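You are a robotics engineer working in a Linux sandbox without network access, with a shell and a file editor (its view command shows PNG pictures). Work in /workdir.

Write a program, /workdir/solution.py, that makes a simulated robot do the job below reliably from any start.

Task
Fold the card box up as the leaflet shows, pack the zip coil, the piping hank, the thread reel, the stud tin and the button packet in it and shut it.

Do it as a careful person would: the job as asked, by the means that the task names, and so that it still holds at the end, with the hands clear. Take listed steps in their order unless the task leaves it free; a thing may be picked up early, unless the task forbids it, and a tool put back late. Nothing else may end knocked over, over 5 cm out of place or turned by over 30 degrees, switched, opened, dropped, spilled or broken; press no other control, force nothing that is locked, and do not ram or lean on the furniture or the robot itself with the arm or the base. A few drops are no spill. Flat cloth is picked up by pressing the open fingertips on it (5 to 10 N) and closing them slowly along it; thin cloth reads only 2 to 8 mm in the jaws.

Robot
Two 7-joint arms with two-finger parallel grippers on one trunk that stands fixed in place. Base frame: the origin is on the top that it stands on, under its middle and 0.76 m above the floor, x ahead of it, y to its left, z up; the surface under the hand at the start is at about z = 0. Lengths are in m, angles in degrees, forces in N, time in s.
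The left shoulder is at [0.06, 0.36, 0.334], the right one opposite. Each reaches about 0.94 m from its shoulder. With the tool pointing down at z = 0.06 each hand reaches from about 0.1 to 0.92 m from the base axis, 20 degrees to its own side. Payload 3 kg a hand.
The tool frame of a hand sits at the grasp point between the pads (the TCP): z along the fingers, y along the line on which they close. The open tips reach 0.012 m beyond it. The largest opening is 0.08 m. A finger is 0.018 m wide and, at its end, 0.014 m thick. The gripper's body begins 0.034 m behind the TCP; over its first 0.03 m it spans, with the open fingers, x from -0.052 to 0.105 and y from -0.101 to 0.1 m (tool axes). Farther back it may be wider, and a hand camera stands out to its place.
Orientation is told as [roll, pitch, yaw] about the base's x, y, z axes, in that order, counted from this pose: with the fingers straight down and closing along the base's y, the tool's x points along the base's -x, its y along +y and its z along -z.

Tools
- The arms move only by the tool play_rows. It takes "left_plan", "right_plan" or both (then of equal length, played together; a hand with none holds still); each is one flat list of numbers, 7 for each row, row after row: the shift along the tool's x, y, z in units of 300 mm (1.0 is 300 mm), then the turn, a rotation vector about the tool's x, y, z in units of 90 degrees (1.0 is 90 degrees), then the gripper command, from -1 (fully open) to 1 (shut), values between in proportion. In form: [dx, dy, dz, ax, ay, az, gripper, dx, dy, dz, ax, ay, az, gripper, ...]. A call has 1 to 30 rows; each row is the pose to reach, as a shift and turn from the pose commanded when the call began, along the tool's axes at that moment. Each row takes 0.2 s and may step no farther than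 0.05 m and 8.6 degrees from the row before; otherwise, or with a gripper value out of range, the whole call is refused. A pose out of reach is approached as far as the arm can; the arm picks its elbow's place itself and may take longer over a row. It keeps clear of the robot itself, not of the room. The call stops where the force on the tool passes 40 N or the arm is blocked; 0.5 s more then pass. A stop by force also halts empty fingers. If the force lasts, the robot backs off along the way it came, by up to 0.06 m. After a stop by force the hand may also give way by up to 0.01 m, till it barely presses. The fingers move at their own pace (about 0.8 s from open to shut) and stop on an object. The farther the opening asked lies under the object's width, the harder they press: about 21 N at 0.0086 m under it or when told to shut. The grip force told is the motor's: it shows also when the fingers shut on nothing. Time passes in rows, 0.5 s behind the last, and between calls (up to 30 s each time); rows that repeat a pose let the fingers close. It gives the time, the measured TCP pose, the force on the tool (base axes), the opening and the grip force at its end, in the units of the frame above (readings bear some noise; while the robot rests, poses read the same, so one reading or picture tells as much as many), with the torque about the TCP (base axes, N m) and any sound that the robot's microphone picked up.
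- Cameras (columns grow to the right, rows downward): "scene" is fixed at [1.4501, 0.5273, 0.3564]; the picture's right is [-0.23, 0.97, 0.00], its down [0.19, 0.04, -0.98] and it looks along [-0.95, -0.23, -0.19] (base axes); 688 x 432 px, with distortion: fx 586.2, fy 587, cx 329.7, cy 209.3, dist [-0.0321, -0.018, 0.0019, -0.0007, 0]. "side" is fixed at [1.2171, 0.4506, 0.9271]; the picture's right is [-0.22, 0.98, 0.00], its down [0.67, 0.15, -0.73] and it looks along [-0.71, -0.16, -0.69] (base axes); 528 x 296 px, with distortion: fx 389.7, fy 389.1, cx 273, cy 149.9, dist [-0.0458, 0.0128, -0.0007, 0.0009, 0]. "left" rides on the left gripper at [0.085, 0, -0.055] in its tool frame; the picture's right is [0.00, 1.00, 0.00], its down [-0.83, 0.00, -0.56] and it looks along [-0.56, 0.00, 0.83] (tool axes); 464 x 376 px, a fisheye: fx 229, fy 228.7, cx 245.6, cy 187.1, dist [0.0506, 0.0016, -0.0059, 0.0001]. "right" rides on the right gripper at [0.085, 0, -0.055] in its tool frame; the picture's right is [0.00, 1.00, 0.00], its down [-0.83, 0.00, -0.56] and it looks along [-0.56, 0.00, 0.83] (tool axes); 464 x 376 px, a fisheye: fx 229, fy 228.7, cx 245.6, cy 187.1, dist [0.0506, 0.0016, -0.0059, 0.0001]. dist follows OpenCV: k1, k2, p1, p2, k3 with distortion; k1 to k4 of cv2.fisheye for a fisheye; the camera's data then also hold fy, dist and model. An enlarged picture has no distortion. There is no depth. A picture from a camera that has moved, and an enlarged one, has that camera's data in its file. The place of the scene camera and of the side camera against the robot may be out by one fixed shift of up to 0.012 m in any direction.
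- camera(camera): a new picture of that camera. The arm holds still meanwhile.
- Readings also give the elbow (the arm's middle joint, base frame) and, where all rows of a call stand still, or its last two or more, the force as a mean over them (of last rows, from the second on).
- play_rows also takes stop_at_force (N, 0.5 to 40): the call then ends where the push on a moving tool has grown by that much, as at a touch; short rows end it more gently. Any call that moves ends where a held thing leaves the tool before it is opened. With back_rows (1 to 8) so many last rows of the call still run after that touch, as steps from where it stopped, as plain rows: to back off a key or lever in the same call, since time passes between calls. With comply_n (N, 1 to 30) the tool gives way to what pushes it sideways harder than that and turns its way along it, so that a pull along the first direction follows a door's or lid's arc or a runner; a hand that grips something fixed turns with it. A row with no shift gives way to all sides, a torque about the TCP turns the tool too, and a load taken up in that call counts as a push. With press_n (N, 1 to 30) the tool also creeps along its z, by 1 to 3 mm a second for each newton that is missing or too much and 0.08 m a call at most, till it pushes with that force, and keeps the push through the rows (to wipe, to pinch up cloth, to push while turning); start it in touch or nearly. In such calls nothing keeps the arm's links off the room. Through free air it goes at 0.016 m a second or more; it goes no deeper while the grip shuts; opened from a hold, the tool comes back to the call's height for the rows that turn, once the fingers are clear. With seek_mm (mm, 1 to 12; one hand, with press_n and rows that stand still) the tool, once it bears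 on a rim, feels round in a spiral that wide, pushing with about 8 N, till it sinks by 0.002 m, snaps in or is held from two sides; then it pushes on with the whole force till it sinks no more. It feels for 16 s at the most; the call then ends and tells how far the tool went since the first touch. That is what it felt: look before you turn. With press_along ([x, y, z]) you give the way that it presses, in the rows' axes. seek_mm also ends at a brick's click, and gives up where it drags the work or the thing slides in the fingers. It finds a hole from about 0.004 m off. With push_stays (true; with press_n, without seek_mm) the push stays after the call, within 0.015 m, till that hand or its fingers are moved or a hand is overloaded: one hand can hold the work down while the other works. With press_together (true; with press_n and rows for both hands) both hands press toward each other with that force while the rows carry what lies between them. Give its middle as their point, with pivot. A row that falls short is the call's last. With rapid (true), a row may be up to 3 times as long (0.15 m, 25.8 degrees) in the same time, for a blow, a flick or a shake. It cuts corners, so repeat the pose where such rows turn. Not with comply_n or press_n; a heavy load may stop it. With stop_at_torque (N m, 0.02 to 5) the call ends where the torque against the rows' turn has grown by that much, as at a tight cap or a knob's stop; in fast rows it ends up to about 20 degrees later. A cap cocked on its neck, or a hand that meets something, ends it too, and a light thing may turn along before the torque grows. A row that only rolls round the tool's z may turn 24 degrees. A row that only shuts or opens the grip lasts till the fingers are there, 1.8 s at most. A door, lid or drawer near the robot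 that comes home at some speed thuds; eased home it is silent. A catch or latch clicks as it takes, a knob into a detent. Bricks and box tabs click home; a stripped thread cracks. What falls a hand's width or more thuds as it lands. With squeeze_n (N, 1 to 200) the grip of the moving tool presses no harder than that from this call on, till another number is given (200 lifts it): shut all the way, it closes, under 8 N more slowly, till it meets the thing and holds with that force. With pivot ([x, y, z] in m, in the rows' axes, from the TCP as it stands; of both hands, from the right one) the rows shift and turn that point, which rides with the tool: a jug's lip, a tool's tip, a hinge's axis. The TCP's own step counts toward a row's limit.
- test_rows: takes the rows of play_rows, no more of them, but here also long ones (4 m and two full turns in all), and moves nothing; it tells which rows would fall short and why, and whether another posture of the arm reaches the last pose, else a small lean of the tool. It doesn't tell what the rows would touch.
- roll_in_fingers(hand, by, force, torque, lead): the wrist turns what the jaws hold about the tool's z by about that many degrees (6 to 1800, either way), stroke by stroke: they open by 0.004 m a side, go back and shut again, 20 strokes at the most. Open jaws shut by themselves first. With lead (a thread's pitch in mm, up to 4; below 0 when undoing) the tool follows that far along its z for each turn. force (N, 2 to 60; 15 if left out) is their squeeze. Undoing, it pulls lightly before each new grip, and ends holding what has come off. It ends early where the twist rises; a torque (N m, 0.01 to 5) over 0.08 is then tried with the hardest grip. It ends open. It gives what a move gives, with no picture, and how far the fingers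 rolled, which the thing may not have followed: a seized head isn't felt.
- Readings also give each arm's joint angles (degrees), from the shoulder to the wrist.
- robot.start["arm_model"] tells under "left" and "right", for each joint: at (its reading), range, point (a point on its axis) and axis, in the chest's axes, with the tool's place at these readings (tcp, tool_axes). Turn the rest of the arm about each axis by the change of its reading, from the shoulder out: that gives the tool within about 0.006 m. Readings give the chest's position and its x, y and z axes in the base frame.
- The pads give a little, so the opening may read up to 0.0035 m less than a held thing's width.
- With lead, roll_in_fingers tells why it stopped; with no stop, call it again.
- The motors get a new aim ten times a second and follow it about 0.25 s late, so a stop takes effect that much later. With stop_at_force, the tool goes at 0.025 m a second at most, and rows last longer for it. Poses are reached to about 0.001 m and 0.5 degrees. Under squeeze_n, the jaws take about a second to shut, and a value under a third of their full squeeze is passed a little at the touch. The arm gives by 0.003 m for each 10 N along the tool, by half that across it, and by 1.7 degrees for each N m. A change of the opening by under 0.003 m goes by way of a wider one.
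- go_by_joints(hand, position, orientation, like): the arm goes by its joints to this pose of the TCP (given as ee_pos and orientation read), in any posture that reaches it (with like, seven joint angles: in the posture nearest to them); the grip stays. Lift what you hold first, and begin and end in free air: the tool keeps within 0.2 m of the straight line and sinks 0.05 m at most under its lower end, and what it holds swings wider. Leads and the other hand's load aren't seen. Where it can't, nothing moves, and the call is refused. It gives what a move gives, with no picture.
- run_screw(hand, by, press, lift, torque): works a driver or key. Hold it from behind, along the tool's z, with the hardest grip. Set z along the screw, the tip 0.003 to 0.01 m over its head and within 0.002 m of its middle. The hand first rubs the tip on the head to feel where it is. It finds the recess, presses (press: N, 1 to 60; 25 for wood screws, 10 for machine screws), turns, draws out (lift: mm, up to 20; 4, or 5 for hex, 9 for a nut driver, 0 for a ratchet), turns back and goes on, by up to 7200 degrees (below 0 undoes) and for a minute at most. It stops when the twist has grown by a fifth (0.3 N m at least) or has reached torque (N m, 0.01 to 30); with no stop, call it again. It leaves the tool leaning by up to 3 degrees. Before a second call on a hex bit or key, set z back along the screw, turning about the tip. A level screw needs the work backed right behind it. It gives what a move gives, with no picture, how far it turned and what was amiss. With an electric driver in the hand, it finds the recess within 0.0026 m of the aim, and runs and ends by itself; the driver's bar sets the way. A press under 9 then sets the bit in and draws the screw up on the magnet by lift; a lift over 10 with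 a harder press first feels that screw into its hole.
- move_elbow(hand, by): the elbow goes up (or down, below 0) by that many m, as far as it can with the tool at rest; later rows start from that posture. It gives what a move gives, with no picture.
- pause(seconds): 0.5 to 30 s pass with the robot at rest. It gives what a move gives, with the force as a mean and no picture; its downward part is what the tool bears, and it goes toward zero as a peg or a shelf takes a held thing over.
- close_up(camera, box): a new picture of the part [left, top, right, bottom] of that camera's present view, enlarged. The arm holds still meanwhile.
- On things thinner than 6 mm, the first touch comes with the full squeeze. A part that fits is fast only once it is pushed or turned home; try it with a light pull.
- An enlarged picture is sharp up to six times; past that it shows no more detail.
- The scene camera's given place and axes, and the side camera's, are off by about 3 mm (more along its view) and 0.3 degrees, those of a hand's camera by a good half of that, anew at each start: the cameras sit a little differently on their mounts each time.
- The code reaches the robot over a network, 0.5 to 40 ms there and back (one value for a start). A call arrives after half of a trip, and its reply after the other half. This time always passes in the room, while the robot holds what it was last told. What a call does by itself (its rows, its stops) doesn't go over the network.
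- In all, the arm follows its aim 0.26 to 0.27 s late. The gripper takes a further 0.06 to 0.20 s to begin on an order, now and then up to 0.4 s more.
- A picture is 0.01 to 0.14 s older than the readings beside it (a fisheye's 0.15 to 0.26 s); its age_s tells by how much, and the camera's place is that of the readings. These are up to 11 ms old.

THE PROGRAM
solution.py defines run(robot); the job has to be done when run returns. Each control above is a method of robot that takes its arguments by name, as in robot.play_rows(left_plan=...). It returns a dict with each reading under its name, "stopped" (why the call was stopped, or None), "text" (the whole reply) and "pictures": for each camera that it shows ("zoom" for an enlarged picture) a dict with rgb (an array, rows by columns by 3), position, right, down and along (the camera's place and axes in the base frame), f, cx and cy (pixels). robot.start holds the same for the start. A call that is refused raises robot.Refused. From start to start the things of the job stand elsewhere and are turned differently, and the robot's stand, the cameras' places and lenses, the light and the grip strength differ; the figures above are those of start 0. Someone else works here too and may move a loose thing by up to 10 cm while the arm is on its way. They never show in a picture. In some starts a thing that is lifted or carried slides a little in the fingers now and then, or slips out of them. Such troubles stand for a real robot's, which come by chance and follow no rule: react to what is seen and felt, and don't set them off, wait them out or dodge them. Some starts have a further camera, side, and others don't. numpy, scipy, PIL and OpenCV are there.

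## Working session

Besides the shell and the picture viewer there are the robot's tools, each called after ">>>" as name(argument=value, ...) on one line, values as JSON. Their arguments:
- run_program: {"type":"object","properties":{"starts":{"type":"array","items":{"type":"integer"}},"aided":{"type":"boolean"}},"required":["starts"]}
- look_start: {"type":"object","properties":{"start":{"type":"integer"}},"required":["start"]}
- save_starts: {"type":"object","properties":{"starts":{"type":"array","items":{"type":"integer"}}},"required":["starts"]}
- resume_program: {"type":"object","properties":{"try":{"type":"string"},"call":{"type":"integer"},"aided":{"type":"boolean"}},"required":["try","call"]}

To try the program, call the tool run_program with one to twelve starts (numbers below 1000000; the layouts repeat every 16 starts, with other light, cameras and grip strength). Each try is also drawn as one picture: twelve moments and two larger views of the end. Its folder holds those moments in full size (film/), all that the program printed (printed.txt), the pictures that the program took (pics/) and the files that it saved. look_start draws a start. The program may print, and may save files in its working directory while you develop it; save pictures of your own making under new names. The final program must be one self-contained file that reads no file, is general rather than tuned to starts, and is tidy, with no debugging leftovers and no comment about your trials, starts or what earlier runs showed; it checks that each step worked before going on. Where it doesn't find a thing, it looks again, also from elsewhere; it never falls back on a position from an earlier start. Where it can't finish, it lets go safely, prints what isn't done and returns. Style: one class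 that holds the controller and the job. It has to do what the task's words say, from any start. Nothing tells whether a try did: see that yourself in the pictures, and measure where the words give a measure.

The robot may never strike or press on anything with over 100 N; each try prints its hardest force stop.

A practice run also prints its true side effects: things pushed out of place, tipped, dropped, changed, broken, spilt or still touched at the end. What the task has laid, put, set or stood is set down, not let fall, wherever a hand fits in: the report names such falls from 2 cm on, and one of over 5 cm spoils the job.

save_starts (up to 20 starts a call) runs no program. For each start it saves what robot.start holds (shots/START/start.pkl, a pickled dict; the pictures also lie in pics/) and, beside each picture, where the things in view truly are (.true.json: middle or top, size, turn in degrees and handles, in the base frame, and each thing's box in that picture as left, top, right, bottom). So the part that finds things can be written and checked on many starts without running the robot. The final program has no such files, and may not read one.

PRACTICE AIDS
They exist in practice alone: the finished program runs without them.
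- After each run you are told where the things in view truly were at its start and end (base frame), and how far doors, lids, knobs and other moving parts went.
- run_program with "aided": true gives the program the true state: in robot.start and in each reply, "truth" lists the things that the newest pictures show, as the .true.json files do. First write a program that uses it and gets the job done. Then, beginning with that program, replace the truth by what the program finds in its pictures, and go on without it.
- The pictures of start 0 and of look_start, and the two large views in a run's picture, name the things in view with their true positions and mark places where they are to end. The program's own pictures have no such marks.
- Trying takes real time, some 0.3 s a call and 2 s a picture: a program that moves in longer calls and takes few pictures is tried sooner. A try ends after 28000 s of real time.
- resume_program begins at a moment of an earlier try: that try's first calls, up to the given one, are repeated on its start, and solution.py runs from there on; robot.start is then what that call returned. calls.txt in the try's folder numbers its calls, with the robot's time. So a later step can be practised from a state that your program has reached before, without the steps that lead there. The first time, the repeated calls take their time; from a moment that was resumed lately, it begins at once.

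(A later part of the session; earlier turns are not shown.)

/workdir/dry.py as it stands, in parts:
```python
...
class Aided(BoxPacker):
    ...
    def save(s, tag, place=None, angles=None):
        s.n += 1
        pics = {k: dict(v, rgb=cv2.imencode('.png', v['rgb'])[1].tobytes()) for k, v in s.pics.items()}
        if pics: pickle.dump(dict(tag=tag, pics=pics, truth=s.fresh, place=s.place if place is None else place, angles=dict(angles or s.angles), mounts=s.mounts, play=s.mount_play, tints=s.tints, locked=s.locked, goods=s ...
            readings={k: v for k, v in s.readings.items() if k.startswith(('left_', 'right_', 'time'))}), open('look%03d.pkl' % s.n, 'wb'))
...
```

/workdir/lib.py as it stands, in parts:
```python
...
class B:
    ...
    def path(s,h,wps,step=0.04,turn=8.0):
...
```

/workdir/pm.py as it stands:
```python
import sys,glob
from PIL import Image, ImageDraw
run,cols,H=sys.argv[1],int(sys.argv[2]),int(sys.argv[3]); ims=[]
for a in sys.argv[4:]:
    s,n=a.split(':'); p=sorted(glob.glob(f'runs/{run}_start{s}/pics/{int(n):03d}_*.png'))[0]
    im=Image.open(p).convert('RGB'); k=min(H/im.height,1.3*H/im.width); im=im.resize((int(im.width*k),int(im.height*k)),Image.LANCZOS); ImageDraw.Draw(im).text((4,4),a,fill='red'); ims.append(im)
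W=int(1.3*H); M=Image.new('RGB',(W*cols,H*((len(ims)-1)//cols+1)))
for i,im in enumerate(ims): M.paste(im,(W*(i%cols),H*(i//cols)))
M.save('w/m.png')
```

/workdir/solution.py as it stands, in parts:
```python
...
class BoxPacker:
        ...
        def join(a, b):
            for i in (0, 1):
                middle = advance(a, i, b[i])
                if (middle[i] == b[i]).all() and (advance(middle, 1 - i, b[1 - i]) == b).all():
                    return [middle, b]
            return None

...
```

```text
truly, at the end (base frame, m): card box middle [0.327, 0.305, 0.002], turned -30.0 degrees; zip coil middle [0.272, 0.293, 0.016], turned -55.0 degrees; card box inside top [0.328, 0.307, 0.003], turned -30.0 degrees; piping hank middle [0.31, 0.359, 0.015], turned -29.0 degrees; thread reel middle [0.34, 0.296, 0.017], turned -84.0 degrees; stud tin middle [0.347, 0.248, 0.014], turned 52.0 degrees; button packet middle [0.392, 0.324, 0.015], turned -28.0 degrees; card box lid middle [0.331, 0.312, 0.051], turned to 94.6 degrees (shut 90.0, open 0.0); card box wall top middle [0.286, 0.233, 0.055], turned to 78.8 degrees (shut 90.0, open 0.0); card box back wall middle [0.37, 0.382, 0.028], turned to 87.8 degrees (shut 90.0, open 0.0); card box inner wall middle [0.288, 0.236, 0.03], turned to 100.3 degrees (shut 90.0, open 0.0); card box lid flap middle [0.29, 0.24, 0.026], turned to 85.2 degrees (shut 90.0, open 0.0); card box right lid wing middle [0.412, 0.263, 0.031], turned to 96.6 degrees (shut 90.0, open 0.0); card box left lid wing middle [0.246, 0.357, 0.03], turned to 91.9 degrees (shut 90.0, open 0.0); card box front wall middle [0.284, 0.23, 0.028], turned to 89.6 degrees (shut 90.0, open 0.0); card box left side middle [0.239, 0.355, 0.028], turned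 to 90.1 degrees (shut 90.0, open 0.0)
truly, parts that move: card box right front ear turns from 90 (shut) to 0 (open) degrees: -0 at the start, -63 to 149.2 on the way, 89.6 at the end; card box left front ear turns from 90 (shut) to 0 (open) degrees: -0 at the start, -61.5 to 150.1 on the way, 89.6 at the end; card box right side turns from 90 (shut) to 0 (open) degrees: 0 at the start, 0 to 159.2 on the way, 89.8 at the end; card box inner wall turns from 90 (shut) to 0 (open) degrees: -0 at the start, -0 to 111.2 on the way, 100.3 at the end; card box wall top turns from 90 (shut) to 0 (open) degrees: -0 at the start, -0.1 to 96 on the way, 78.8 at the end; card box front wall turns from 90 (shut) to 0 (open) degrees: -0 at the start, -2.2 to 91.1 on the way, 89.6 at the end; card box right back ear turns from 90 (shut) to 0 (open) degrees: 0 at the start, -72.3 to 172 on the way, 89.5 at the end; card box back wall turns from 90 (shut) to 0 (open) degrees: -0 at the start, -3.9 to 90.6 on the way, 87.8 at the end
fold the left side
fold the right side
fold the left front ear
fold the right front ear
fold the left back ear
fold the right back ear
fold the front wall
fold the inner wall
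fold the tuck
fold the left wing
fold the right wing
fold the back wall
pack the thread reel
pack the stud tin
pack the stud tin
pack the button packet
pack the zip coil
pack the zip coil
pack the piping hank
shut the lid
The box is folded, packed and shut.

start 131: the program ran to its end; ended at 1070 s after 722 calls; force stops 2, the hardest at 43 N; side effects: none; picture: runs/081_start131/film.png
truly, at the start (base frame, m): card box middle [0.242, 0.19, 0.002], turned 101.0 degrees; zip coil middle [0.516, 0.099, 0.017], turned -5.0 degrees; card box inside top [0.24, 0.189, 0.003], turned 101.0 degrees; piping hank middle [0.523, 0.189, 0.016], turned -5.0 degrees; thread reel middle [0.595, 0.133, 0.018], turned -5.0 degrees; stud tin middle [0.602, 0.242, 0.015], turned -5.0 degrees; button packet middle [0.531, 0.283, 0.016], turned -5.0 degrees; iron heat dial middle [0.92, -0.035, 0.087], turned to 0.0 degrees (shut 0.0, open 270.0); card box right front ear middle [0.329, 0.336, 0.002], turned to -0.0 degrees (shut 90.0, open 0.0); swivel cord sleeve middle [0.92, -0.158, 0.094], turned to 0.0 degrees (shut 0.0, open 360.0); leaflet middle [0.35, -0.106, 0.133], turned -175.0 degrees; iron middle [0.92, -0.02, 0.084], turned -90.0 degrees; notions tray middle [0.559, 0.186, 0.006], turned -5.0 degrees; card box inner wall middle [0.412, 0.221, 0.002], turned to -0.0 degrees (shut 90.0, open 0.0); iron rest middle [0.92, -0.015, 0.004], turned 90.0 degrees; card box wall top middle [0.383, 0.216, 0.002], turned to -0.0 degrees (shut 90.0, open 0.0)
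truly, at the end (base frame, m): card box middle [0.326, 0.304, 0.002], turned -29.0 degrees; zip coil middle [0.271, 0.292, 0.016], turned -155.0 degrees; card box inside top [0.327, 0.306, 0.003], turned -29.0 degrees; piping hank middle [0.31, 0.36, 0.015], turned 150.0 degrees; thread reel middle [0.337, 0.298, 0.017], turned -64.0 degrees; stud tin middle [0.345, 0.249, 0.014], turned -138.0 degrees; button packet middle [0.385, 0.324, 0.015], turned 152.0 degrees; card box lid middle [0.33, 0.31, 0.051], turned to 94.6 degrees (shut 90.0, open 0.0); card box wall top middle [0.285, 0.231, 0.055], turned to 82.6 degrees (shut 90.0, open 0.0); card box back wall middle [0.37, 0.38, 0.028], turned to 87.8 degrees (shut 90.0, open 0.0); card box inner wall middle [0.287, 0.235, 0.029], turned to 96.5 degrees (shut 90.0, open 0.0); card box lid flap middle [0.289, 0.239, 0.026], turned to 85.2 degrees (shut 90.0, open 0.0); card box left lid wing middle [0.246, 0.355, 0.031], turned to 94.8 degrees (shut 90.0, open 0.0); card box right lid wing middle [0.413, 0.26, 0.03], turned to 91.8 degrees (shut 90.0, open 0.0); card box front wall middle [0.284, 0.228, 0.028], turned to 89.5 degrees (shut 90.0, open 0.0); card box right side middle [0.415, 0.254, 0.028], turned to 89.8 degrees (shut 90.0, open 0.0)
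truly, parts that move: iron heat dial turns from 0 (shut) to 270 (open) degrees: 0 at the start, 0 to 0 on the way, 0 at the end; card box right front ear turns from 90 (shut) to 0 (open) degrees: -0 at the start, -45.8 to 149.4 on the way, 89.6 at the end; swivel cord sleeve turns from 0 (shut) to 360 (open) degrees: 0 at the start, 0 to 0 on the way, 0 at the end; card box inner wall turns from 90 (shut) to 0 (open) degrees: -0 at the start, -0.5 to 109.4 on the way, 96.5 at the end; card box wall top turns from 90 (shut) to 0 (open) degrees: -0 at the start, -0.2 to 97.3 on the way, 82.6 at the end; card box left side turns from 90 (shut) to 0 (open) degrees: 0 at the start, 0 to 158.8 on the way, 90 at the end; card box left back ear turns from 90 (shut) to 0 (open) degrees: 0 at the start, -70.8 to 172 on the way, 89.5 at the end; card box left front ear turns from 90 (shut) to 0 (open) degrees: -0 at the start, -62.8 to 149.3 on the way, 89.6 at the end
fold the left side
fold the right side
fold the left front ear
fold the right front ear
fold the left back ear
fold the right back ear
fold the front wall
fold the inner wall
fold the tuck
fold the tuck
fold the left wing
fold the right wing
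fold the back wall
pack the thread reel
pack the button packet
pack the stud tin
pack the stud tin
pack the piping hank
pack the zip coil
shut the lid
fold the back wall
The box is folded, packed and shut.

start 133: the program ran to its end; ended at 1057 s after 660 calls; force stops 0; side effects: none; picture: runs/081_start133/film.png
truly, at the start (base frame, m): card box middle [0.252, 0.215, 0.002], turned 62.0 degrees; zip coil middle [0.52, 0.127, 0.017], turned 2.0 degrees; card box inside top [0.25, 0.216, 0.003], turned 62.0 degrees; piping hank middle [0.517, 0.217, 0.016], turned 2.0 degrees; thread reel middle [0.594, 0.169, 0.018], turned 2.0 degrees; stud tin middle [0.589, 0.279, 0.015], turned 2.0 degrees; button packet middle [0.514, 0.312, 0.016], turned 2.0 degrees; leaflet middle [0.313, -0.113, 0.133], turned 166.0 degrees; card box inner wall middle [0.405, 0.135, 0.002], turned to -0.0 degrees (shut 90.0, open 0.0); card box wall top middle [0.379, 0.149, 0.002], turned to -0.0 degrees (shut 90.0, open 0.0); card box left front ear middle [0.292, 0.05, 0.002], turned to -0.0 degrees (shut 90.0, open 0.0); card box right side middle [0.311, 0.329, 0.002], turned to 0.0 degrees (shut 90.0, open 0.0); notions tray middle [0.553, 0.218, 0.006], turned 2.0 degrees; card box front wall middle [0.352, 0.163, 0.002], turned to -0.0 degrees (shut 90.0, open 0.0); card box right back ear middle [0.211, 0.381, 0.002], turned to 0.0 degrees (shut 90.0, open 0.0); card box right front ear middle [0.411, 0.277, 0.002], turned to -0.0 degrees (shut 90.0, open 0.0)
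truly, at the end (base frame, m): card box middle [0.308, 0.128, 0.002], turned -83.0 degrees; zip coil middle [0.263, 0.168, 0.016], turned -166.0 degrees; card box inside top [0.31, 0.129, 0.003], turned -83.0 degrees; piping hank middle [0.34, 0.177, 0.015], turned 97.0 degrees; thread reel middle [0.308, 0.118, 0.017], turned 52.0 degrees; stud tin middle [0.271, 0.081, 0.014], turned 143.0 degrees; button packet middle [0.357, 0.093, 0.015], turned 97.0 degrees; card box lid middle [0.315, 0.129, 0.051], turned to 94.6 degrees (shut 90.0, open 0.0); card box wall top middle [0.225, 0.119, 0.055], turned to 81.8 degrees (shut 90.0, open 0.0); card box inner wall middle [0.229, 0.119, 0.029], turned to 97.4 degrees (shut 90.0, open 0.0); card box back wall middle [0.395, 0.139, 0.028], turned to 87.8 degrees (shut 90.0, open 0.0); card box left lid wing middle [0.301, 0.224, 0.031], turned to 94.7 degrees (shut 90.0, open 0.0); card box right lid wing middle [0.324, 0.033, 0.03], turned to 90.9 degrees (shut 90.0, open 0.0); card box front wall middle [0.222, 0.118, 0.028], turned to 89.5 degrees (shut 90.0, open 0.0); card box left side middle [0.296, 0.229, 0.028], turned to 90.2 degrees (shut 90.0, open 0.0); card box right side middle [0.32, 0.028, 0.028], turned to 89.9 degrees (shut 90.0, open 0.0)
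truly, parts that move: card box inner wall turns from 90 (shut) to 0 (open) degrees: -0 at the start, -0.6 to 109.7 on the way, 97.4 at the end; card box wall top turns from 90 (shut) to 0 (open) degrees: -0 at the start, -0.2 to 97.3 on the way, 81.8 at the end; card box left front ear turns from 90 (shut) to 0 (open) degrees: -0 at the start, -60.8 to 149.2 on the way, 89.6 at the end; card box right side turns from 90 (shut) to 0 (open) degrees: 0 at the start, 0 to 158.8 on the way, 89.9 at the end; card box front wall turns from 90 (shut) to 0 (open) degrees: -0 at the start, -1.3 to 90.5 on the way, 89.5 at the end; card box right back ear turns from 90 (shut) to 0 (open) degrees: 0 at the start, -70.9 to 172 on the way, 89.5 at the end; card box right front ear turns from 90 (shut) to 0 (open) degrees: -0 at the start, -61.5 to 149.6 on the way, 89.6 at the end; card box left side turns from 90 (shut) to 0 (open) degrees: 0 at the start, 0 to 158 on the way, 90.2 at the end
fold the left side
fold the right side
fold the left front ear
fold the right front ear
fold the left back ear
fold the right back ear
fold the front wall
fold the inner wall
fold the tuck
fold the left wing
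fold the right wing
fold the back wall
pack the thread reel
pack the button packet
pack the piping hank
pack the stud tin
pack the zip coil
shut the lid
The box is folded, packed and shut.

start 137: the program ran to its end; ended at 1005 s after 661 calls; force stops 0; side effects: none; picture: runs/081_start137/film.png
truly, at the start (base frame, m): card box middle [0.23, 0.189, 0.002], turned 89.0 degrees; zip coil middle [0.608, 0.345, 0.017], turned 177.0 degrees; card box inside top [0.229, 0.189, 0.003], turned 89.0 degrees; piping hank middle [0.604, 0.255, 0.016], turned 177.0 degrees; thread reel middle [0.53, 0.308, 0.018], turned 177.0 degrees; stud tin middle [0.527, 0.198, 0.015], turned 177.0 degrees; button packet middle [0.599, 0.16, 0.016], turned 177.0 degrees; leaflet middle [0.377, -0.113, 0.133], turned -165.0 degrees; card box right front ear middle [0.344, 0.316, 0.002], turned to -0.0 degrees (shut 90.0, open 0.0); notions tray middle [0.568, 0.256, 0.006], turned 177.0 degrees; card box inner wall middle [0.403, 0.187, 0.002], turned to -0.0 degrees (shut 90.0, open 0.0); card box wall top middle [0.373, 0.188, 0.002], turned to -0.0 degrees (shut 90.0, open 0.0); card box left front ear middle [0.341, 0.06, 0.002], turned to -0.0 degrees (shut 90.0, open 0.0); card box front wall middle [0.344, 0.188, 0.002], turned to -0.0 degrees (shut 90.0, open 0.0); card box right side middle [0.232, 0.317, 0.002], turned to 0.0 degrees (shut 90.0, open 0.0); card box left side middle [0.229, 0.061, 0.002], turned to 0.0 degrees (shut 90.0, open 0.0)
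truly, at the end (base frame, m): card box middle [0.326, 0.302, 0.002], turned -30.0 degrees; zip coil middle [0.267, 0.288, 0.016], turned -32.0 degrees; card box inside top [0.327, 0.304, 0.003], turned -30.0 degrees; piping hank middle [0.306, 0.355, 0.015], turned -30.0 degrees; thread reel middle [0.339, 0.298, 0.017], turned 71.0 degrees; stud tin middle [0.345, 0.246, 0.014], turned 58.0 degrees; button packet middle [0.388, 0.324, 0.015], turned -29.0 degrees; card box lid middle [0.33, 0.308, 0.051], turned to 94.4 degrees (shut 90.0, open 0.0); card box wall top middle [0.285, 0.23, 0.055], turned to 81.0 degrees (shut 90.0, open 0.0); card box back wall middle [0.37, 0.378, 0.028], turned to 88.0 degrees (shut 90.0, open 0.0); card box inner wall middle [0.287, 0.233, 0.03], turned to 98.1 degrees (shut 90.0, open 0.0); card box lid flap middle [0.289, 0.237, 0.026], turned to 85.5 degrees (shut 90.0, open 0.0); card box left lid wing middle [0.245, 0.354, 0.03], turned to 91.1 degrees (shut 90.0, open 0.0); card box right lid wing middle [0.412, 0.259, 0.03], turned to 93.5 degrees (shut 90.0, open 0.0); card box front wall middle [0.283, 0.227, 0.028], turned to 89.5 degrees (shut 90.0, open 0.0); card box left side middle [0.238, 0.353, 0.028], turned to 89.7 degrees (shut 90.0, open 0.0)
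truly, parts that move: card box right front ear turns from 90 (shut) to 0 (open) degrees: -0 at the start, -73.9 to 149.4 on the way, 89.6 at the end; card box inner wall turns from 90 (shut) to 0 (open) degrees: -0 at the start, -0 to 110.9 on the way, 98.1 at the end; card box wall top turns from 90 (shut) to 0 (open) degrees: -0 at the start, -0.2 to 97.7 on the way, 81 at the end; card box left front ear turns from 90 (shut) to 0 (open) degrees: -0 at the start, -74.1 to 149.9 on the way, 89.6 at the end; card box front wall turns from 90 (shut) to 0 (open) degrees: -0 at the start, -2.2 to 90.5 on the way, 89.5 at the end; card box right side turns from 90 (shut) to 0 (open) degrees: 0 at the start, 0 to 161.4 on the way, 89.7 at the end; card box left side turns from 90 (shut) to 0 (open) degrees: 0 at the start, 0 to 161.1 on the way, 89.7 at the end; card box back wall turns from 90 (shut) to 0 (open) degrees: -0 at the start, -3.4 to 90.7 on the way, 88 at the end
fold the left side
fold the right side
fold the left front ear
fold the right front ear
fold the left back ear
fold the right back ear
fold the front wall
fold the inner wall
fold the tuck
fold the left wing
fold the right wing
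fold the back wall
pack the thread reel
pack the button packet
pack the stud tin
pack the piping hank
pack the zip coil
shut the lid
The box is folded, packed and shut.

start 139: the program ran to its end; ended at 966 s after 641 calls; force stops 1, the hardest at 40 N; side effects: none; picture: runs/081_start139/film.png
truly, at the start (base frame, m): card box middle [0.243, 0.34, 0.002], turned 90.0 degrees; zip coil middle [0.742, 0.274, 0.017], turned 152.0 degrees; card box inside top [0.241, 0.34, 0.003], turned 90.0 degrees; piping hank middle [0.7, 0.195, 0.016], turned 152.0 degrees; thread reel middle [0.656, 0.275, 0.018], turned 152.0 degrees; stud tin middle [0.606, 0.177, 0.015], turned 152.0 degrees; button packet middle [0.655, 0.111, 0.016], turned 152.0 degrees; notions tray middle [0.668, 0.212, 0.006], turned 152.0 degrees; card box right front ear middle [0.355, 0.468, 0.002], turned to -0.0 degrees (shut 90.0, open 0.0); iron heat dial middle [0.92, 0.065, 0.087], turned to 0.0 degrees (shut 0.0, open 270.0); swivel cord sleeve middle [0.92, -0.058, 0.094], turned to 0.0 degrees (shut 0.0, open 360.0); card box inner wall middle [0.415, 0.34, 0.002], turned to -0.0 degrees (shut 90.0, open 0.0); iron middle [0.92, 0.08, 0.084], turned -90.0 degrees; card box wall top middle [0.386, 0.34, 0.002], turned to -0.0 degrees (shut 90.0, open 0.0); card box right side middle [0.243, 0.468, 0.002], turned to 0.0 degrees (shut 90.0, open 0.0); card box front wall middle [0.356, 0.34, 0.002], turned to -0.0 degrees (shut 90.0, open 0.0)
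truly, at the end (base frame, m): card box middle [0.461, 0.412, 0.002], turned -47.0 degrees; zip coil middle [0.402, 0.415, 0.016], turned -1.0 degrees; card box inside top [0.462, 0.413, 0.003], turned -47.0 degrees; piping hank middle [0.458, 0.467, 0.015], turned -47.0 degrees; thread reel middle [0.47, 0.403, 0.017], turned -91.0 degrees; stud tin middle [0.459, 0.351, 0.014], turned -30.0 degrees; button packet middle [0.525, 0.413, 0.015], turned -47.0 degrees; card box lid middle [0.466, 0.417, 0.051], turned to 94.5 degrees (shut 90.0, open 0.0); card box wall top middle [0.399, 0.355, 0.055], turned to 83.7 degrees (shut 90.0, open 0.0); card box inner wall middle [0.402, 0.358, 0.029], turned to 95.5 degrees (shut 90.0, open 0.0); card box back wall middle [0.525, 0.472, 0.028], turned to 87.8 degrees (shut 90.0, open 0.0); card box lid flap middle [0.406, 0.361, 0.026], turned to 85.2 degrees (shut 90.0, open 0.0); card box left lid wing middle [0.4, 0.484, 0.031], turned to 97.0 degrees (shut 90.0, open 0.0); card box front wall middle [0.397, 0.353, 0.028], turned to 89.5 degrees (shut 90.0, open 0.0); card box right lid wing middle [0.529, 0.344, 0.03], turned to 92.0 degrees (shut 90.0, open 0.0); card box left side middle [0.392, 0.487, 0.028], turned to 89.8 degrees (shut 90.0, open 0.0)
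truly, parts that move: card box right front ear turns from 90 (shut) to 0 (open) degrees: -0 at the start, -61.5 to 149.3 on the way, 89.6 at the end; iron heat dial turns from 0 (shut) to 270 (open) degrees: 0 at the start, 0 to 0 on the way, 0 at the end; swivel cord sleeve turns from 0 (shut) to 360 (open) degrees: 0 at the start, 0 to 0 on the way, 0 at the end; card box inner wall turns from 90 (shut) to 0 (open) degrees: -0 at the start, -1 to 110.8 on the way, 95.5 at the end; card box wall top turns from 90 (shut) to 0 (open) degrees: -0 at the start, -0.3 to 97.3 on the way, 83.7 at the end; card box right side turns from 90 (shut) to 0 (open) degrees: 0 at the start, 0 to 158.4 on the way, 89.9 at the end; card box front wall turns from 90 (shut) to 0 (open) degrees: -0 at the start, -0.8 to 90.5 on the way, 89.5 at the end; card box left front ear turns from 90 (shut) to 0 (open) degrees: -0 at the start, -61.9 to 149.7 on the way, 89.6 at the end
fold the left side
fold the left side
fold the right side
fold the left front ear
fold the right front ear
fold the left back ear
fold the right back ear
fold the front wall
fold the inner wall
fold the tuck
fold the left wing
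fold the right wing
fold the back wall
pack the thread reel
pack the button packet
pack the stud tin
pack the piping hank
pack the piping hank
pack the piping hank
pack the zip coil
shut the lid
The box is folded, packed and shut.

start 141: the program ran to its end; ended at 933 s after 616 calls; force stops 1, the hardest at 40 N; side effects: none; picture: runs/081_start141/film.png
truly, at the start (base frame, m): card box middle [0.302, 0.236, 0.002], turned 93.0 degrees; zip coil middle [0.623, 0.38, 0.017], turned -142.0 degrees; card box inside top [0.3, 0.236, 0.003], turned 93.0 degrees; piping hank middle [0.678, 0.309, 0.016], turned -142.0 degrees; thread reel middle [0.588, 0.302, 0.018], turned -142.0 degrees; stud tin middle [0.657, 0.216, 0.015], turned -142.0 degrees; button packet middle [0.737, 0.234, 0.016], turned -142.0 degrees; leaflet middle [0.381, -0.038, 0.133], turned -167.0 degrees; card box right front ear middle [0.408, 0.37, 0.002], turned to -0.0 degrees (shut 90.0, open 0.0); card box right side middle [0.296, 0.364, 0.002], turned to 0.0 degrees (shut 90.0, open 0.0); iron heat dial middle [0.92, 0.015, 0.087], turned to 0.0 degrees (shut 0.0, open 270.0); card box left front ear middle [0.421, 0.114, 0.002], turned to -0.0 degrees (shut 90.0, open 0.0); swivel cord sleeve middle [0.92, -0.108, 0.094], turned to 0.0 degrees (shut 0.0, open 360.0); iron middle [0.92, 0.03, 0.084], turned -90.0 degrees; card box right back ear middle [0.183, 0.358, 0.002], turned to 0.0 degrees (shut 90.0, open 0.0); card box inner wall middle [0.474, 0.245, 0.002], turned to -0.0 degrees (shut 90.0, open 0.0)
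truly, at the end (base frame, m): card box middle [0.373, 0.35, 0.002], turned -30.0 degrees; zip coil middle [0.313, 0.337, 0.016], turned 83.0 degrees; card box inside top [0.374, 0.352, 0.003], turned -30.0 degrees; piping hank middle [0.354, 0.403, 0.015], turned 150.0 degrees; thread reel middle [0.384, 0.346, 0.017], turned 68.0 degrees; stud tin middle [0.39, 0.294, 0.014], turned 84.0 degrees; button packet middle [0.434, 0.373, 0.015], turned -31.0 degrees; card box lid middle [0.376, 0.357, 0.051], turned to 94.6 degrees (shut 90.0, open 0.0); card box wall top middle [0.331, 0.278, 0.055], turned to 82.7 degrees (shut 90.0, open 0.0); card box inner wall middle [0.333, 0.281, 0.029], turned to 96.5 degrees (shut 90.0, open 0.0); card box back wall middle [0.416, 0.427, 0.028], turned to 87.8 degrees (shut 90.0, open 0.0); card box lid flap middle [0.336, 0.285, 0.026], turned to 85.2 degrees (shut 90.0, open 0.0); card box right lid wing middle [0.457, 0.307, 0.031], turned to 96.7 degrees (shut 90.0, open 0.0); card box left lid wing middle [0.291, 0.402, 0.03], turned to 90.1 degrees (shut 90.0, open 0.0); card box front wall middle [0.33, 0.275, 0.028], turned to 89.5 degrees (shut 90.0, open 0.0); card box left side middle [0.285, 0.4, 0.028], turned to 91.0 degrees (shut 90.0, open 0.0)
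truly, parts that move: card box right front ear turns from 90 (shut) to 0 (open) degrees: -0 at the start, -65.1 to 149.7 on the way, 89.6 at the end; card box right side turns from 90 (shut) to 0 (open) degrees: 0 at the start, 0 to 159.7 on the way, 89.7 at the end; iron heat dial turns from 0 (shut) to 270 (open) degrees: 0 at the start, 0 to 0 on the way, 0 at the end; card box left front ear turns from 90 (shut) to 0 (open) degrees: -0 at the start, -69.3 to 149.8 on the way, 89.6 at the end; swivel cord sleeve turns from 0 (shut) to 360 (open) degrees: 0 at the start, 0 to 0 on the way, 0 at the end; card box right back ear turns from 90 (shut) to 0 (open) degrees: 0 at the start, -73.7 to 172 on the way, 89.5 at the end; card box inner wall turns from 90 (shut) to 0 (open) degrees: -0 at the start, -0.7 to 110.2 on the way, 96.5 at the end; card box left side turns from 90 (shut) to 0 (open) degrees: 0 at the start, 0 to 158.3 on the way, 91 at the end
fold the left side
fold the right side
fold the left front ear
fold the right front ear
fold the right front ear
fold the left back ear
fold the right back ear
fold the front wall
fold the inner wall
fold the tuck
fold the left wing
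fold the right wing
fold the back wall
pack the thread reel
pack the button packet
pack the piping hank
pack the stud tin
pack the zip coil
shut the lid
The box is folded, packed and shut.

start 142: the program ran to its end; ended at 962 s after 612 calls; force stops 1, the hardest at 47 N; side effects: none; picture: runs/081_start142/film.png
truly, at the start (base frame, m): card box middle [0.271, 0.178, 0.002], turned 73.0 degrees; zip coil middle [0.681, 0.176, 0.017], turned 39.0 degrees; card box inside top [0.269, 0.179, 0.003], turned 73.0 degrees; piping hank middle [0.625, 0.246, 0.016], turned 39.0 degrees; thread reel middle [0.715, 0.254, 0.018], turned 39.0 degrees; stud tin middle [0.645, 0.339, 0.015], turned 39.0 degrees; button packet middle [0.565, 0.32, 0.016], turned 39.0 degrees; card box right front ear middle [0.415, 0.268, 0.002], turned to -0.0 degrees (shut 90.0, open 0.0); card box right side middle [0.308, 0.301, 0.002], turned to 0.0 degrees (shut 90.0, open 0.0); iron heat dial middle [0.92, -0.035, 0.087], turned to 0.0 degrees (shut 0.0, open 270.0); notions tray middle [0.653, 0.268, 0.006], turned 39.0 degrees; card box inner wall middle [0.436, 0.128, 0.002], turned to -0.0 degrees (shut 90.0, open 0.0); swivel cord sleeve middle [0.92, -0.158, 0.094], turned to 0.0 degrees (shut 0.0, open 360.0); iron middle [0.92, -0.02, 0.084], turned -90.0 degrees; leaflet middle [0.328, -0.099, 0.133], turned -174.0 degrees; card box wall top middle [0.408, 0.137, 0.002], turned to -0.0 degrees (shut 90.0, open 0.0)
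truly, at the end (base frame, m): card box middle [0.354, 0.198, 0.002], turned -47.0 degrees; zip coil middle [0.295, 0.202, 0.016], turned 172.0 degrees; card box inside top [0.355, 0.199, 0.003], turned -47.0 degrees; piping hank middle [0.353, 0.256, 0.015], turned -48.0 degrees; thread reel middle [0.362, 0.19, 0.017], turned -144.0 degrees; stud tin middle [0.351, 0.137, 0.014], turned -174.0 degrees; button packet middle [0.418, 0.198, 0.015], turned 133.0 degrees; card box wall top middle [0.292, 0.142, 0.055], turned to 82.2 degrees (shut 90.0, open 0.0); card box front wall middle [0.29, 0.139, 0.028], turned to 89.5 degrees (shut 90.0, open 0.0); card box inner wall middle [0.295, 0.144, 0.029], turned to 97.0 degrees (shut 90.0, open 0.0); card box lid flap middle [0.299, 0.147, 0.026], turned to 85.3 degrees (shut 90.0, open 0.0); card box left front ear middle [0.244, 0.194, 0.028], turned to 89.6 degrees (shut 90.0, open 0.0); card box right front ear middle [0.341, 0.089, 0.028], turned to 89.6 degrees (shut 90.0, open 0.0); card box lid middle [0.359, 0.203, 0.051], turned to 94.5 degrees (shut 90.0, open 0.0); leaflet middle [0.328, -0.1, 0.133], turned -175.0 degrees; card box back wall middle [0.418, 0.258, 0.028], turned to 87.8 degrees (shut 90.0, open 0.0)
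truly, parts that move: card box right front ear turns from 90 (shut) to 0 (open) degrees: -0 at the start, -77.7 to 147.7 on the way, 89.6 at the end; card box right side turns from 90 (shut) to 0 (open) degrees: 0 at the start, 0 to 160.9 on the way, 90.1 at the end; iron heat dial turns from 0 (shut) to 270 (open) degrees: 0 at the start, 0 to 0 on the way, 0 at the end; card box inner wall turns from 90 (shut) to 0 (open) degrees: -0 at the start, -1 to 110.5 on the way, 97 at the end; swivel cord sleeve turns from 0 (shut) to 360 (open) degrees: 0 at the start, 0 to 0 on the way, 0 at the end; card box wall top turns from 90 (shut) to 0 (open) degrees: -0 at the start, -0.3 to 98.3 on the way, 82.2 at the end; card box left side turns from 90 (shut) to 0 (open) degrees: 0 at the start, 0 to 160.9 on the way, 90.8 at the end; card box left front ear turns from 90 (shut) to 0 (open) degrees: -0 at the start, -73.6 to 150.4 on the way, 89.6 at the end
fold the left side
fold the right side
fold the left front ear
fold the right front ear
fold the left back ear
fold the right back ear
fold the front wall
fold the inner wall
fold the tuck
fold the left wing
fold the right wing
fold the back wall
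pack the thread reel
pack the button packet
pack the stud tin
pack the piping hank
pack the zip coil
shut the lid
The box is folded, packed and shut.
```

```bash
cd /workdir && cp solution.py old/solution_081.py && cmp solution.py runs/081_start117/solution.py && echo same && timeout 200 python3 - <<'E'
import glob,os
from PIL import Image, ImageDraw
ims=[]
for d in sorted(glob.glob('runs/081_*')):
    p=sorted(glob.glob(d+'/pics/*zoom*.png'))[-1]
    im=Image.open(p).convert('RGB'); im.thumbnail((400,260)); ImageDraw.Draw(im).text((4,4),d[-3:],fill='red'); ims.append(im)
M=Image.new('RGB',(400*4,260*3))
for i,im in enumerate(ims): M.paste(im,(400*(i%4),260*(i//4)))
M.save('w/end081.png')
for s in (128,131,139):
    P=sorted(os.path.basename(p)[:5] for p in glob.glob(f'runs/081_start{s}/pics/*.png'))
    print(s,' '.join(p.replace('_','') for p in P[-85:]))
E
```

```text
same
128 453z 454l 455r 458z 459l 460r 475r 476z 487z 488l 489r 491z 492l 493r 501z 502l 503r 510z 511l 512r 527z 528l 529r 537l 538z 541l 543l 548z 549l 550r 556l 560l 562l 565l 566z 569l 571l 576z 577l 578r 583l 587l 589l 594z 595l 596r 601l 604l 606l 609l 610z 613l 615l 620z 621l 622r 628l 631l 633l 638z 639l 640r 645l 647z 648l 649r 650l 652z 653l 654r 661z 662l 663r 666z 667l 668r 675z 676l 677r 682z 683l 684r 721z 722l 723r
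131 489r 492z 493l 494r 505r 506z 518z 519l 520r 524z 525l 526r 533z 534l 535r 542z 543l 544r 558z 559l 560r 567l 568z 571z 572l 573r 580z 581l 582r 585l 587l 592z 593l 594r 599l 602l 604l 610z 611l 612r 617l 620l 622l 626l 627z 630l 632l 637z 638l 639r 644l 649l 651l 656z 657l 658r 663l 666l 668l 673z 674l 675r 680l 682z 683l 684r 685l 692z 693l 694r 702z 703l 704r 710z 711l 712r 728z 729l 730r 734z 735l 736r 775z 776l 777r
139 428z 429l 430r 434z 435l 436r 448r 449z 460z 461l 462r 467z 468l 469r 476z 477l 478r 481z 482l 483r 500z 501l 502r 504l 505z 511z 512l 513r 520z 521l 522r 525l 527l 532z 533l 534r 540l 543l 545l 551z 552l 553r 558l 561l 563l 568z 569l 570r 576l 579l 581l 584l 585z 588l 590l 597l 598z 601l 603l 609z 610l 611r 616l 619l 621l 626z 627l 628r 633l 635z 636l 637r 638l 640z 641l 642r 650z 651l 652r 655z 656l 657r 694z 695l 696r
```

```bash
cd /workdir && python3 pm.py 081 5 260 128:560 128:562 128:565 128:604 128:606 128:609 131:620 131:622 131:626 131:685 139:579 139:581 139:590 139:597 139:638
```

```text
(no output)
```

View /workdir/w/end081.png

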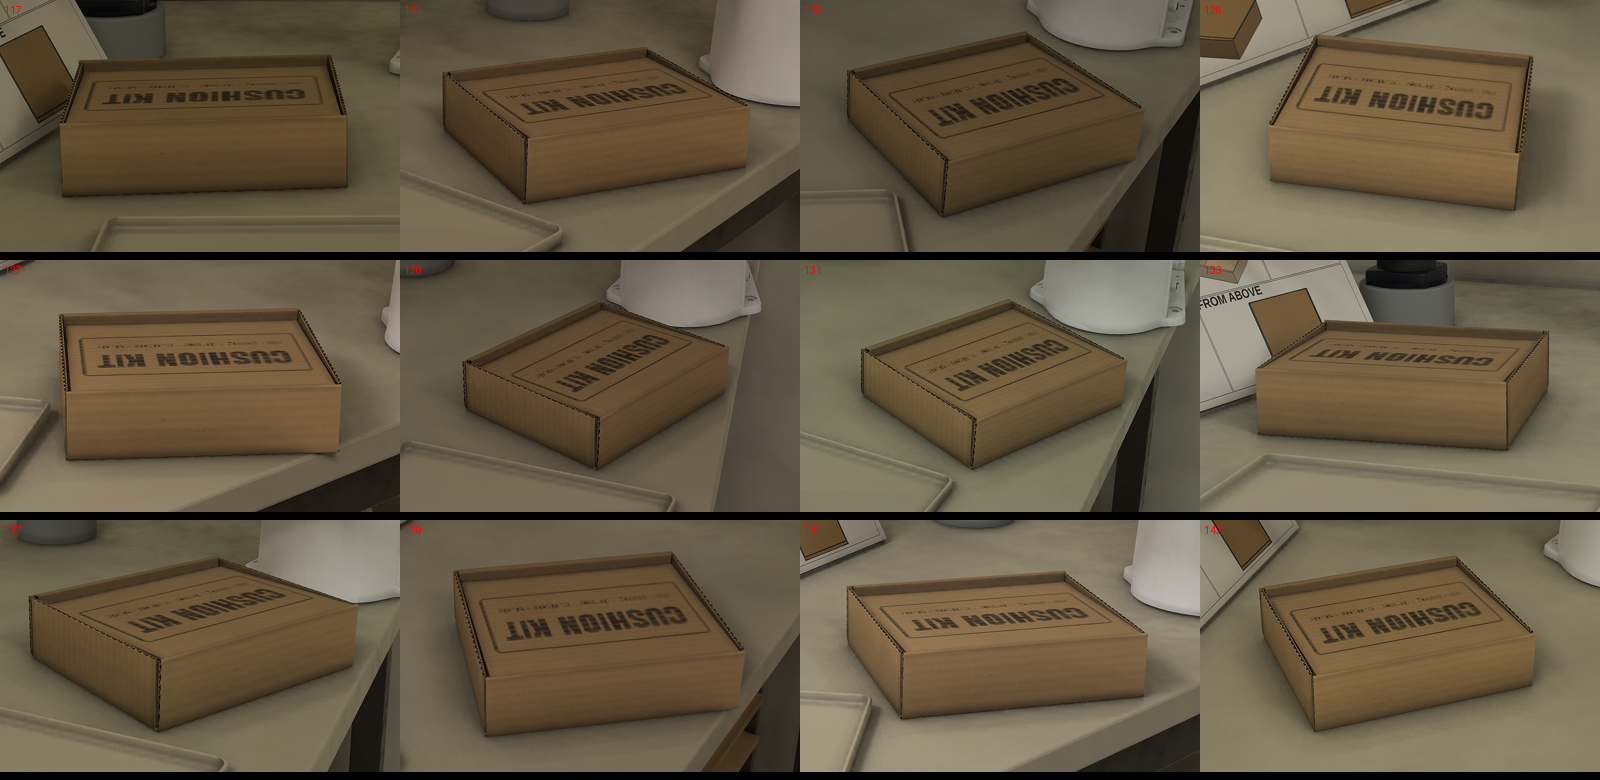

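View /workdir/w/m.png

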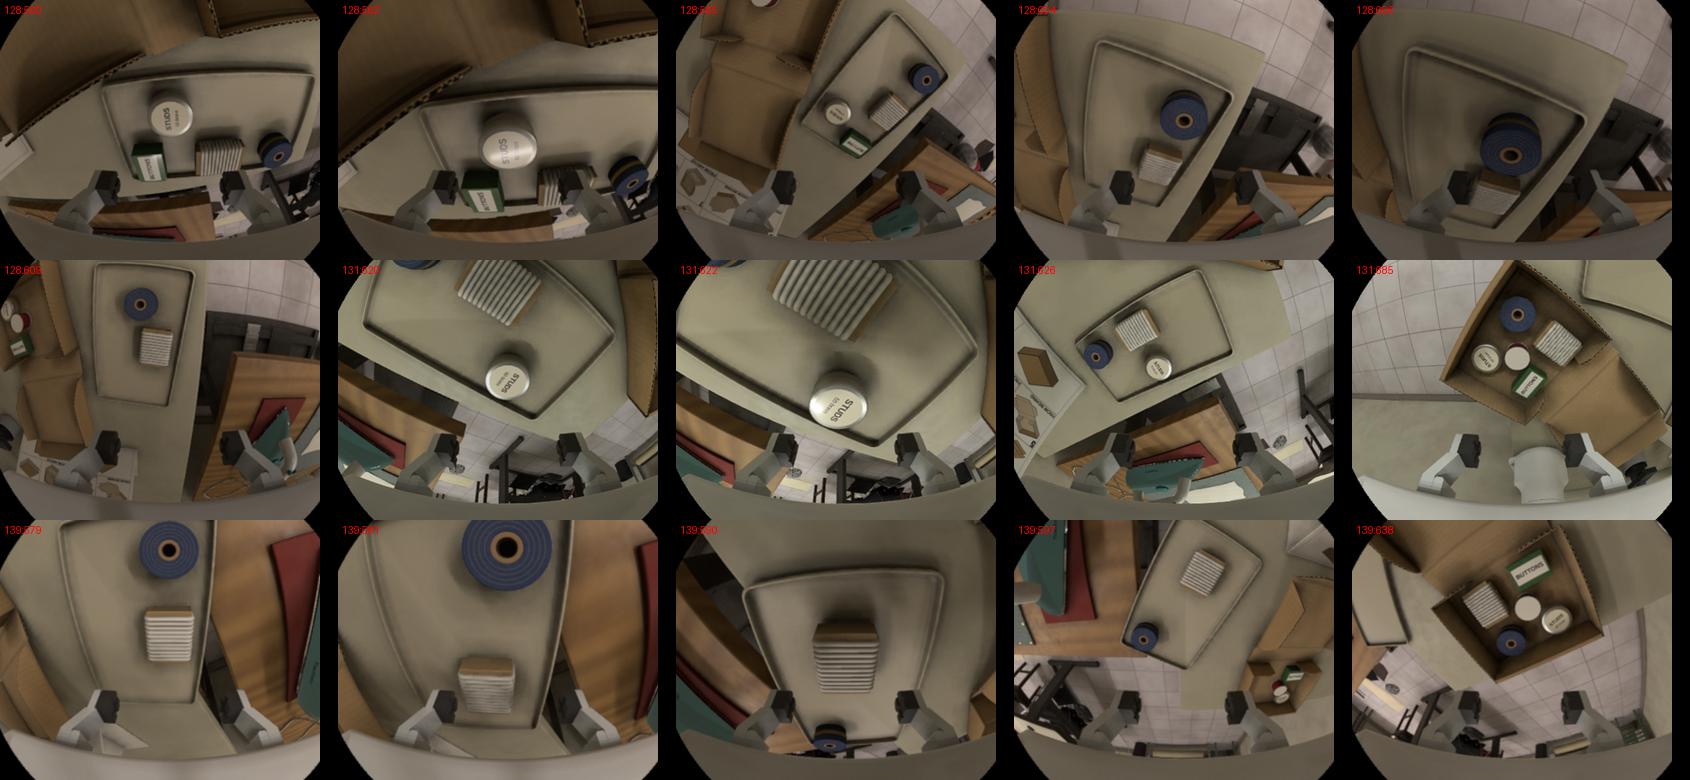

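```bash
cd /workdir && for s in 131 139; do echo $s; awk '{printf "%s:%.1f%s ", $1, $2-t, substr($4,1,2); t=$2}' runs/081_start$s/calls.txt | tr ' ' '\n' | sed -n $([ $s = 131 ] && echo 555,600p || echo 518,560p) | tr '\n' ' '; echo; done
```

```text
131
555:2.1pl 556:2.5pl 557:1.4pl 558:2.3go 559:0.0cl 560:0.0ca 561:0.0ca 562:1.3pl 563:3.1pl 564:1.4pl 565:1.3pl 566:0.0ca 567:2.2go 568:1.0pl 569:0.0ca 570:1.1pl 571:0.0ca 572:2.3pl 573:1.1pl 574:2.1go 575:0.0ca 576:0.0cl 577:5.8go 578:0.7pl 579:0.0ca 580:1.2pl 581:0.0ca 582:2.1pl 583:2.3pl 584:1.3pl 585:2.0go 586:0.0cl 587:0.0ca 588:0.0ca 589:1.5pl 590:2.9pl 591:1.3pl 592:1.4pl 593:0.0ca 594:2.0go 595:2.4go 596:0.9pl 597:0.0ca 598:1.2pl 599:0.0ca 600:2.2pl 
139
518:0.0ca 519:0.0ca 520:1.5pl 521:3.2pl 522:1.4pl 523:1.5pl 524:0.0ca 525:2.8go 526:1.0pl 527:0.0ca 528:1.2pl 529:0.0ca 530:1.3pl 531:1.4go 532:0.1ca 533:0.0cl 534:6.2go 535:0.8pl 536:0.0ca 537:1.2pl 538:0.0ca 539:2.2pl 540:2.4pl 541:2.0pl 542:1.8pl 543:0.9pl 544:1.4go 545:0.0ca 546:0.0cl 547:3.1go 548:0.9pl 549:0.0ca 550:1.3pl 551:0.0ca 552:2.2pl 553:2.3pl 554:1.4pl 555:2.1go 556:0.0cl 557:0.1ca 558:0.0ca 559:1.5pl 560:2.9pl 
```

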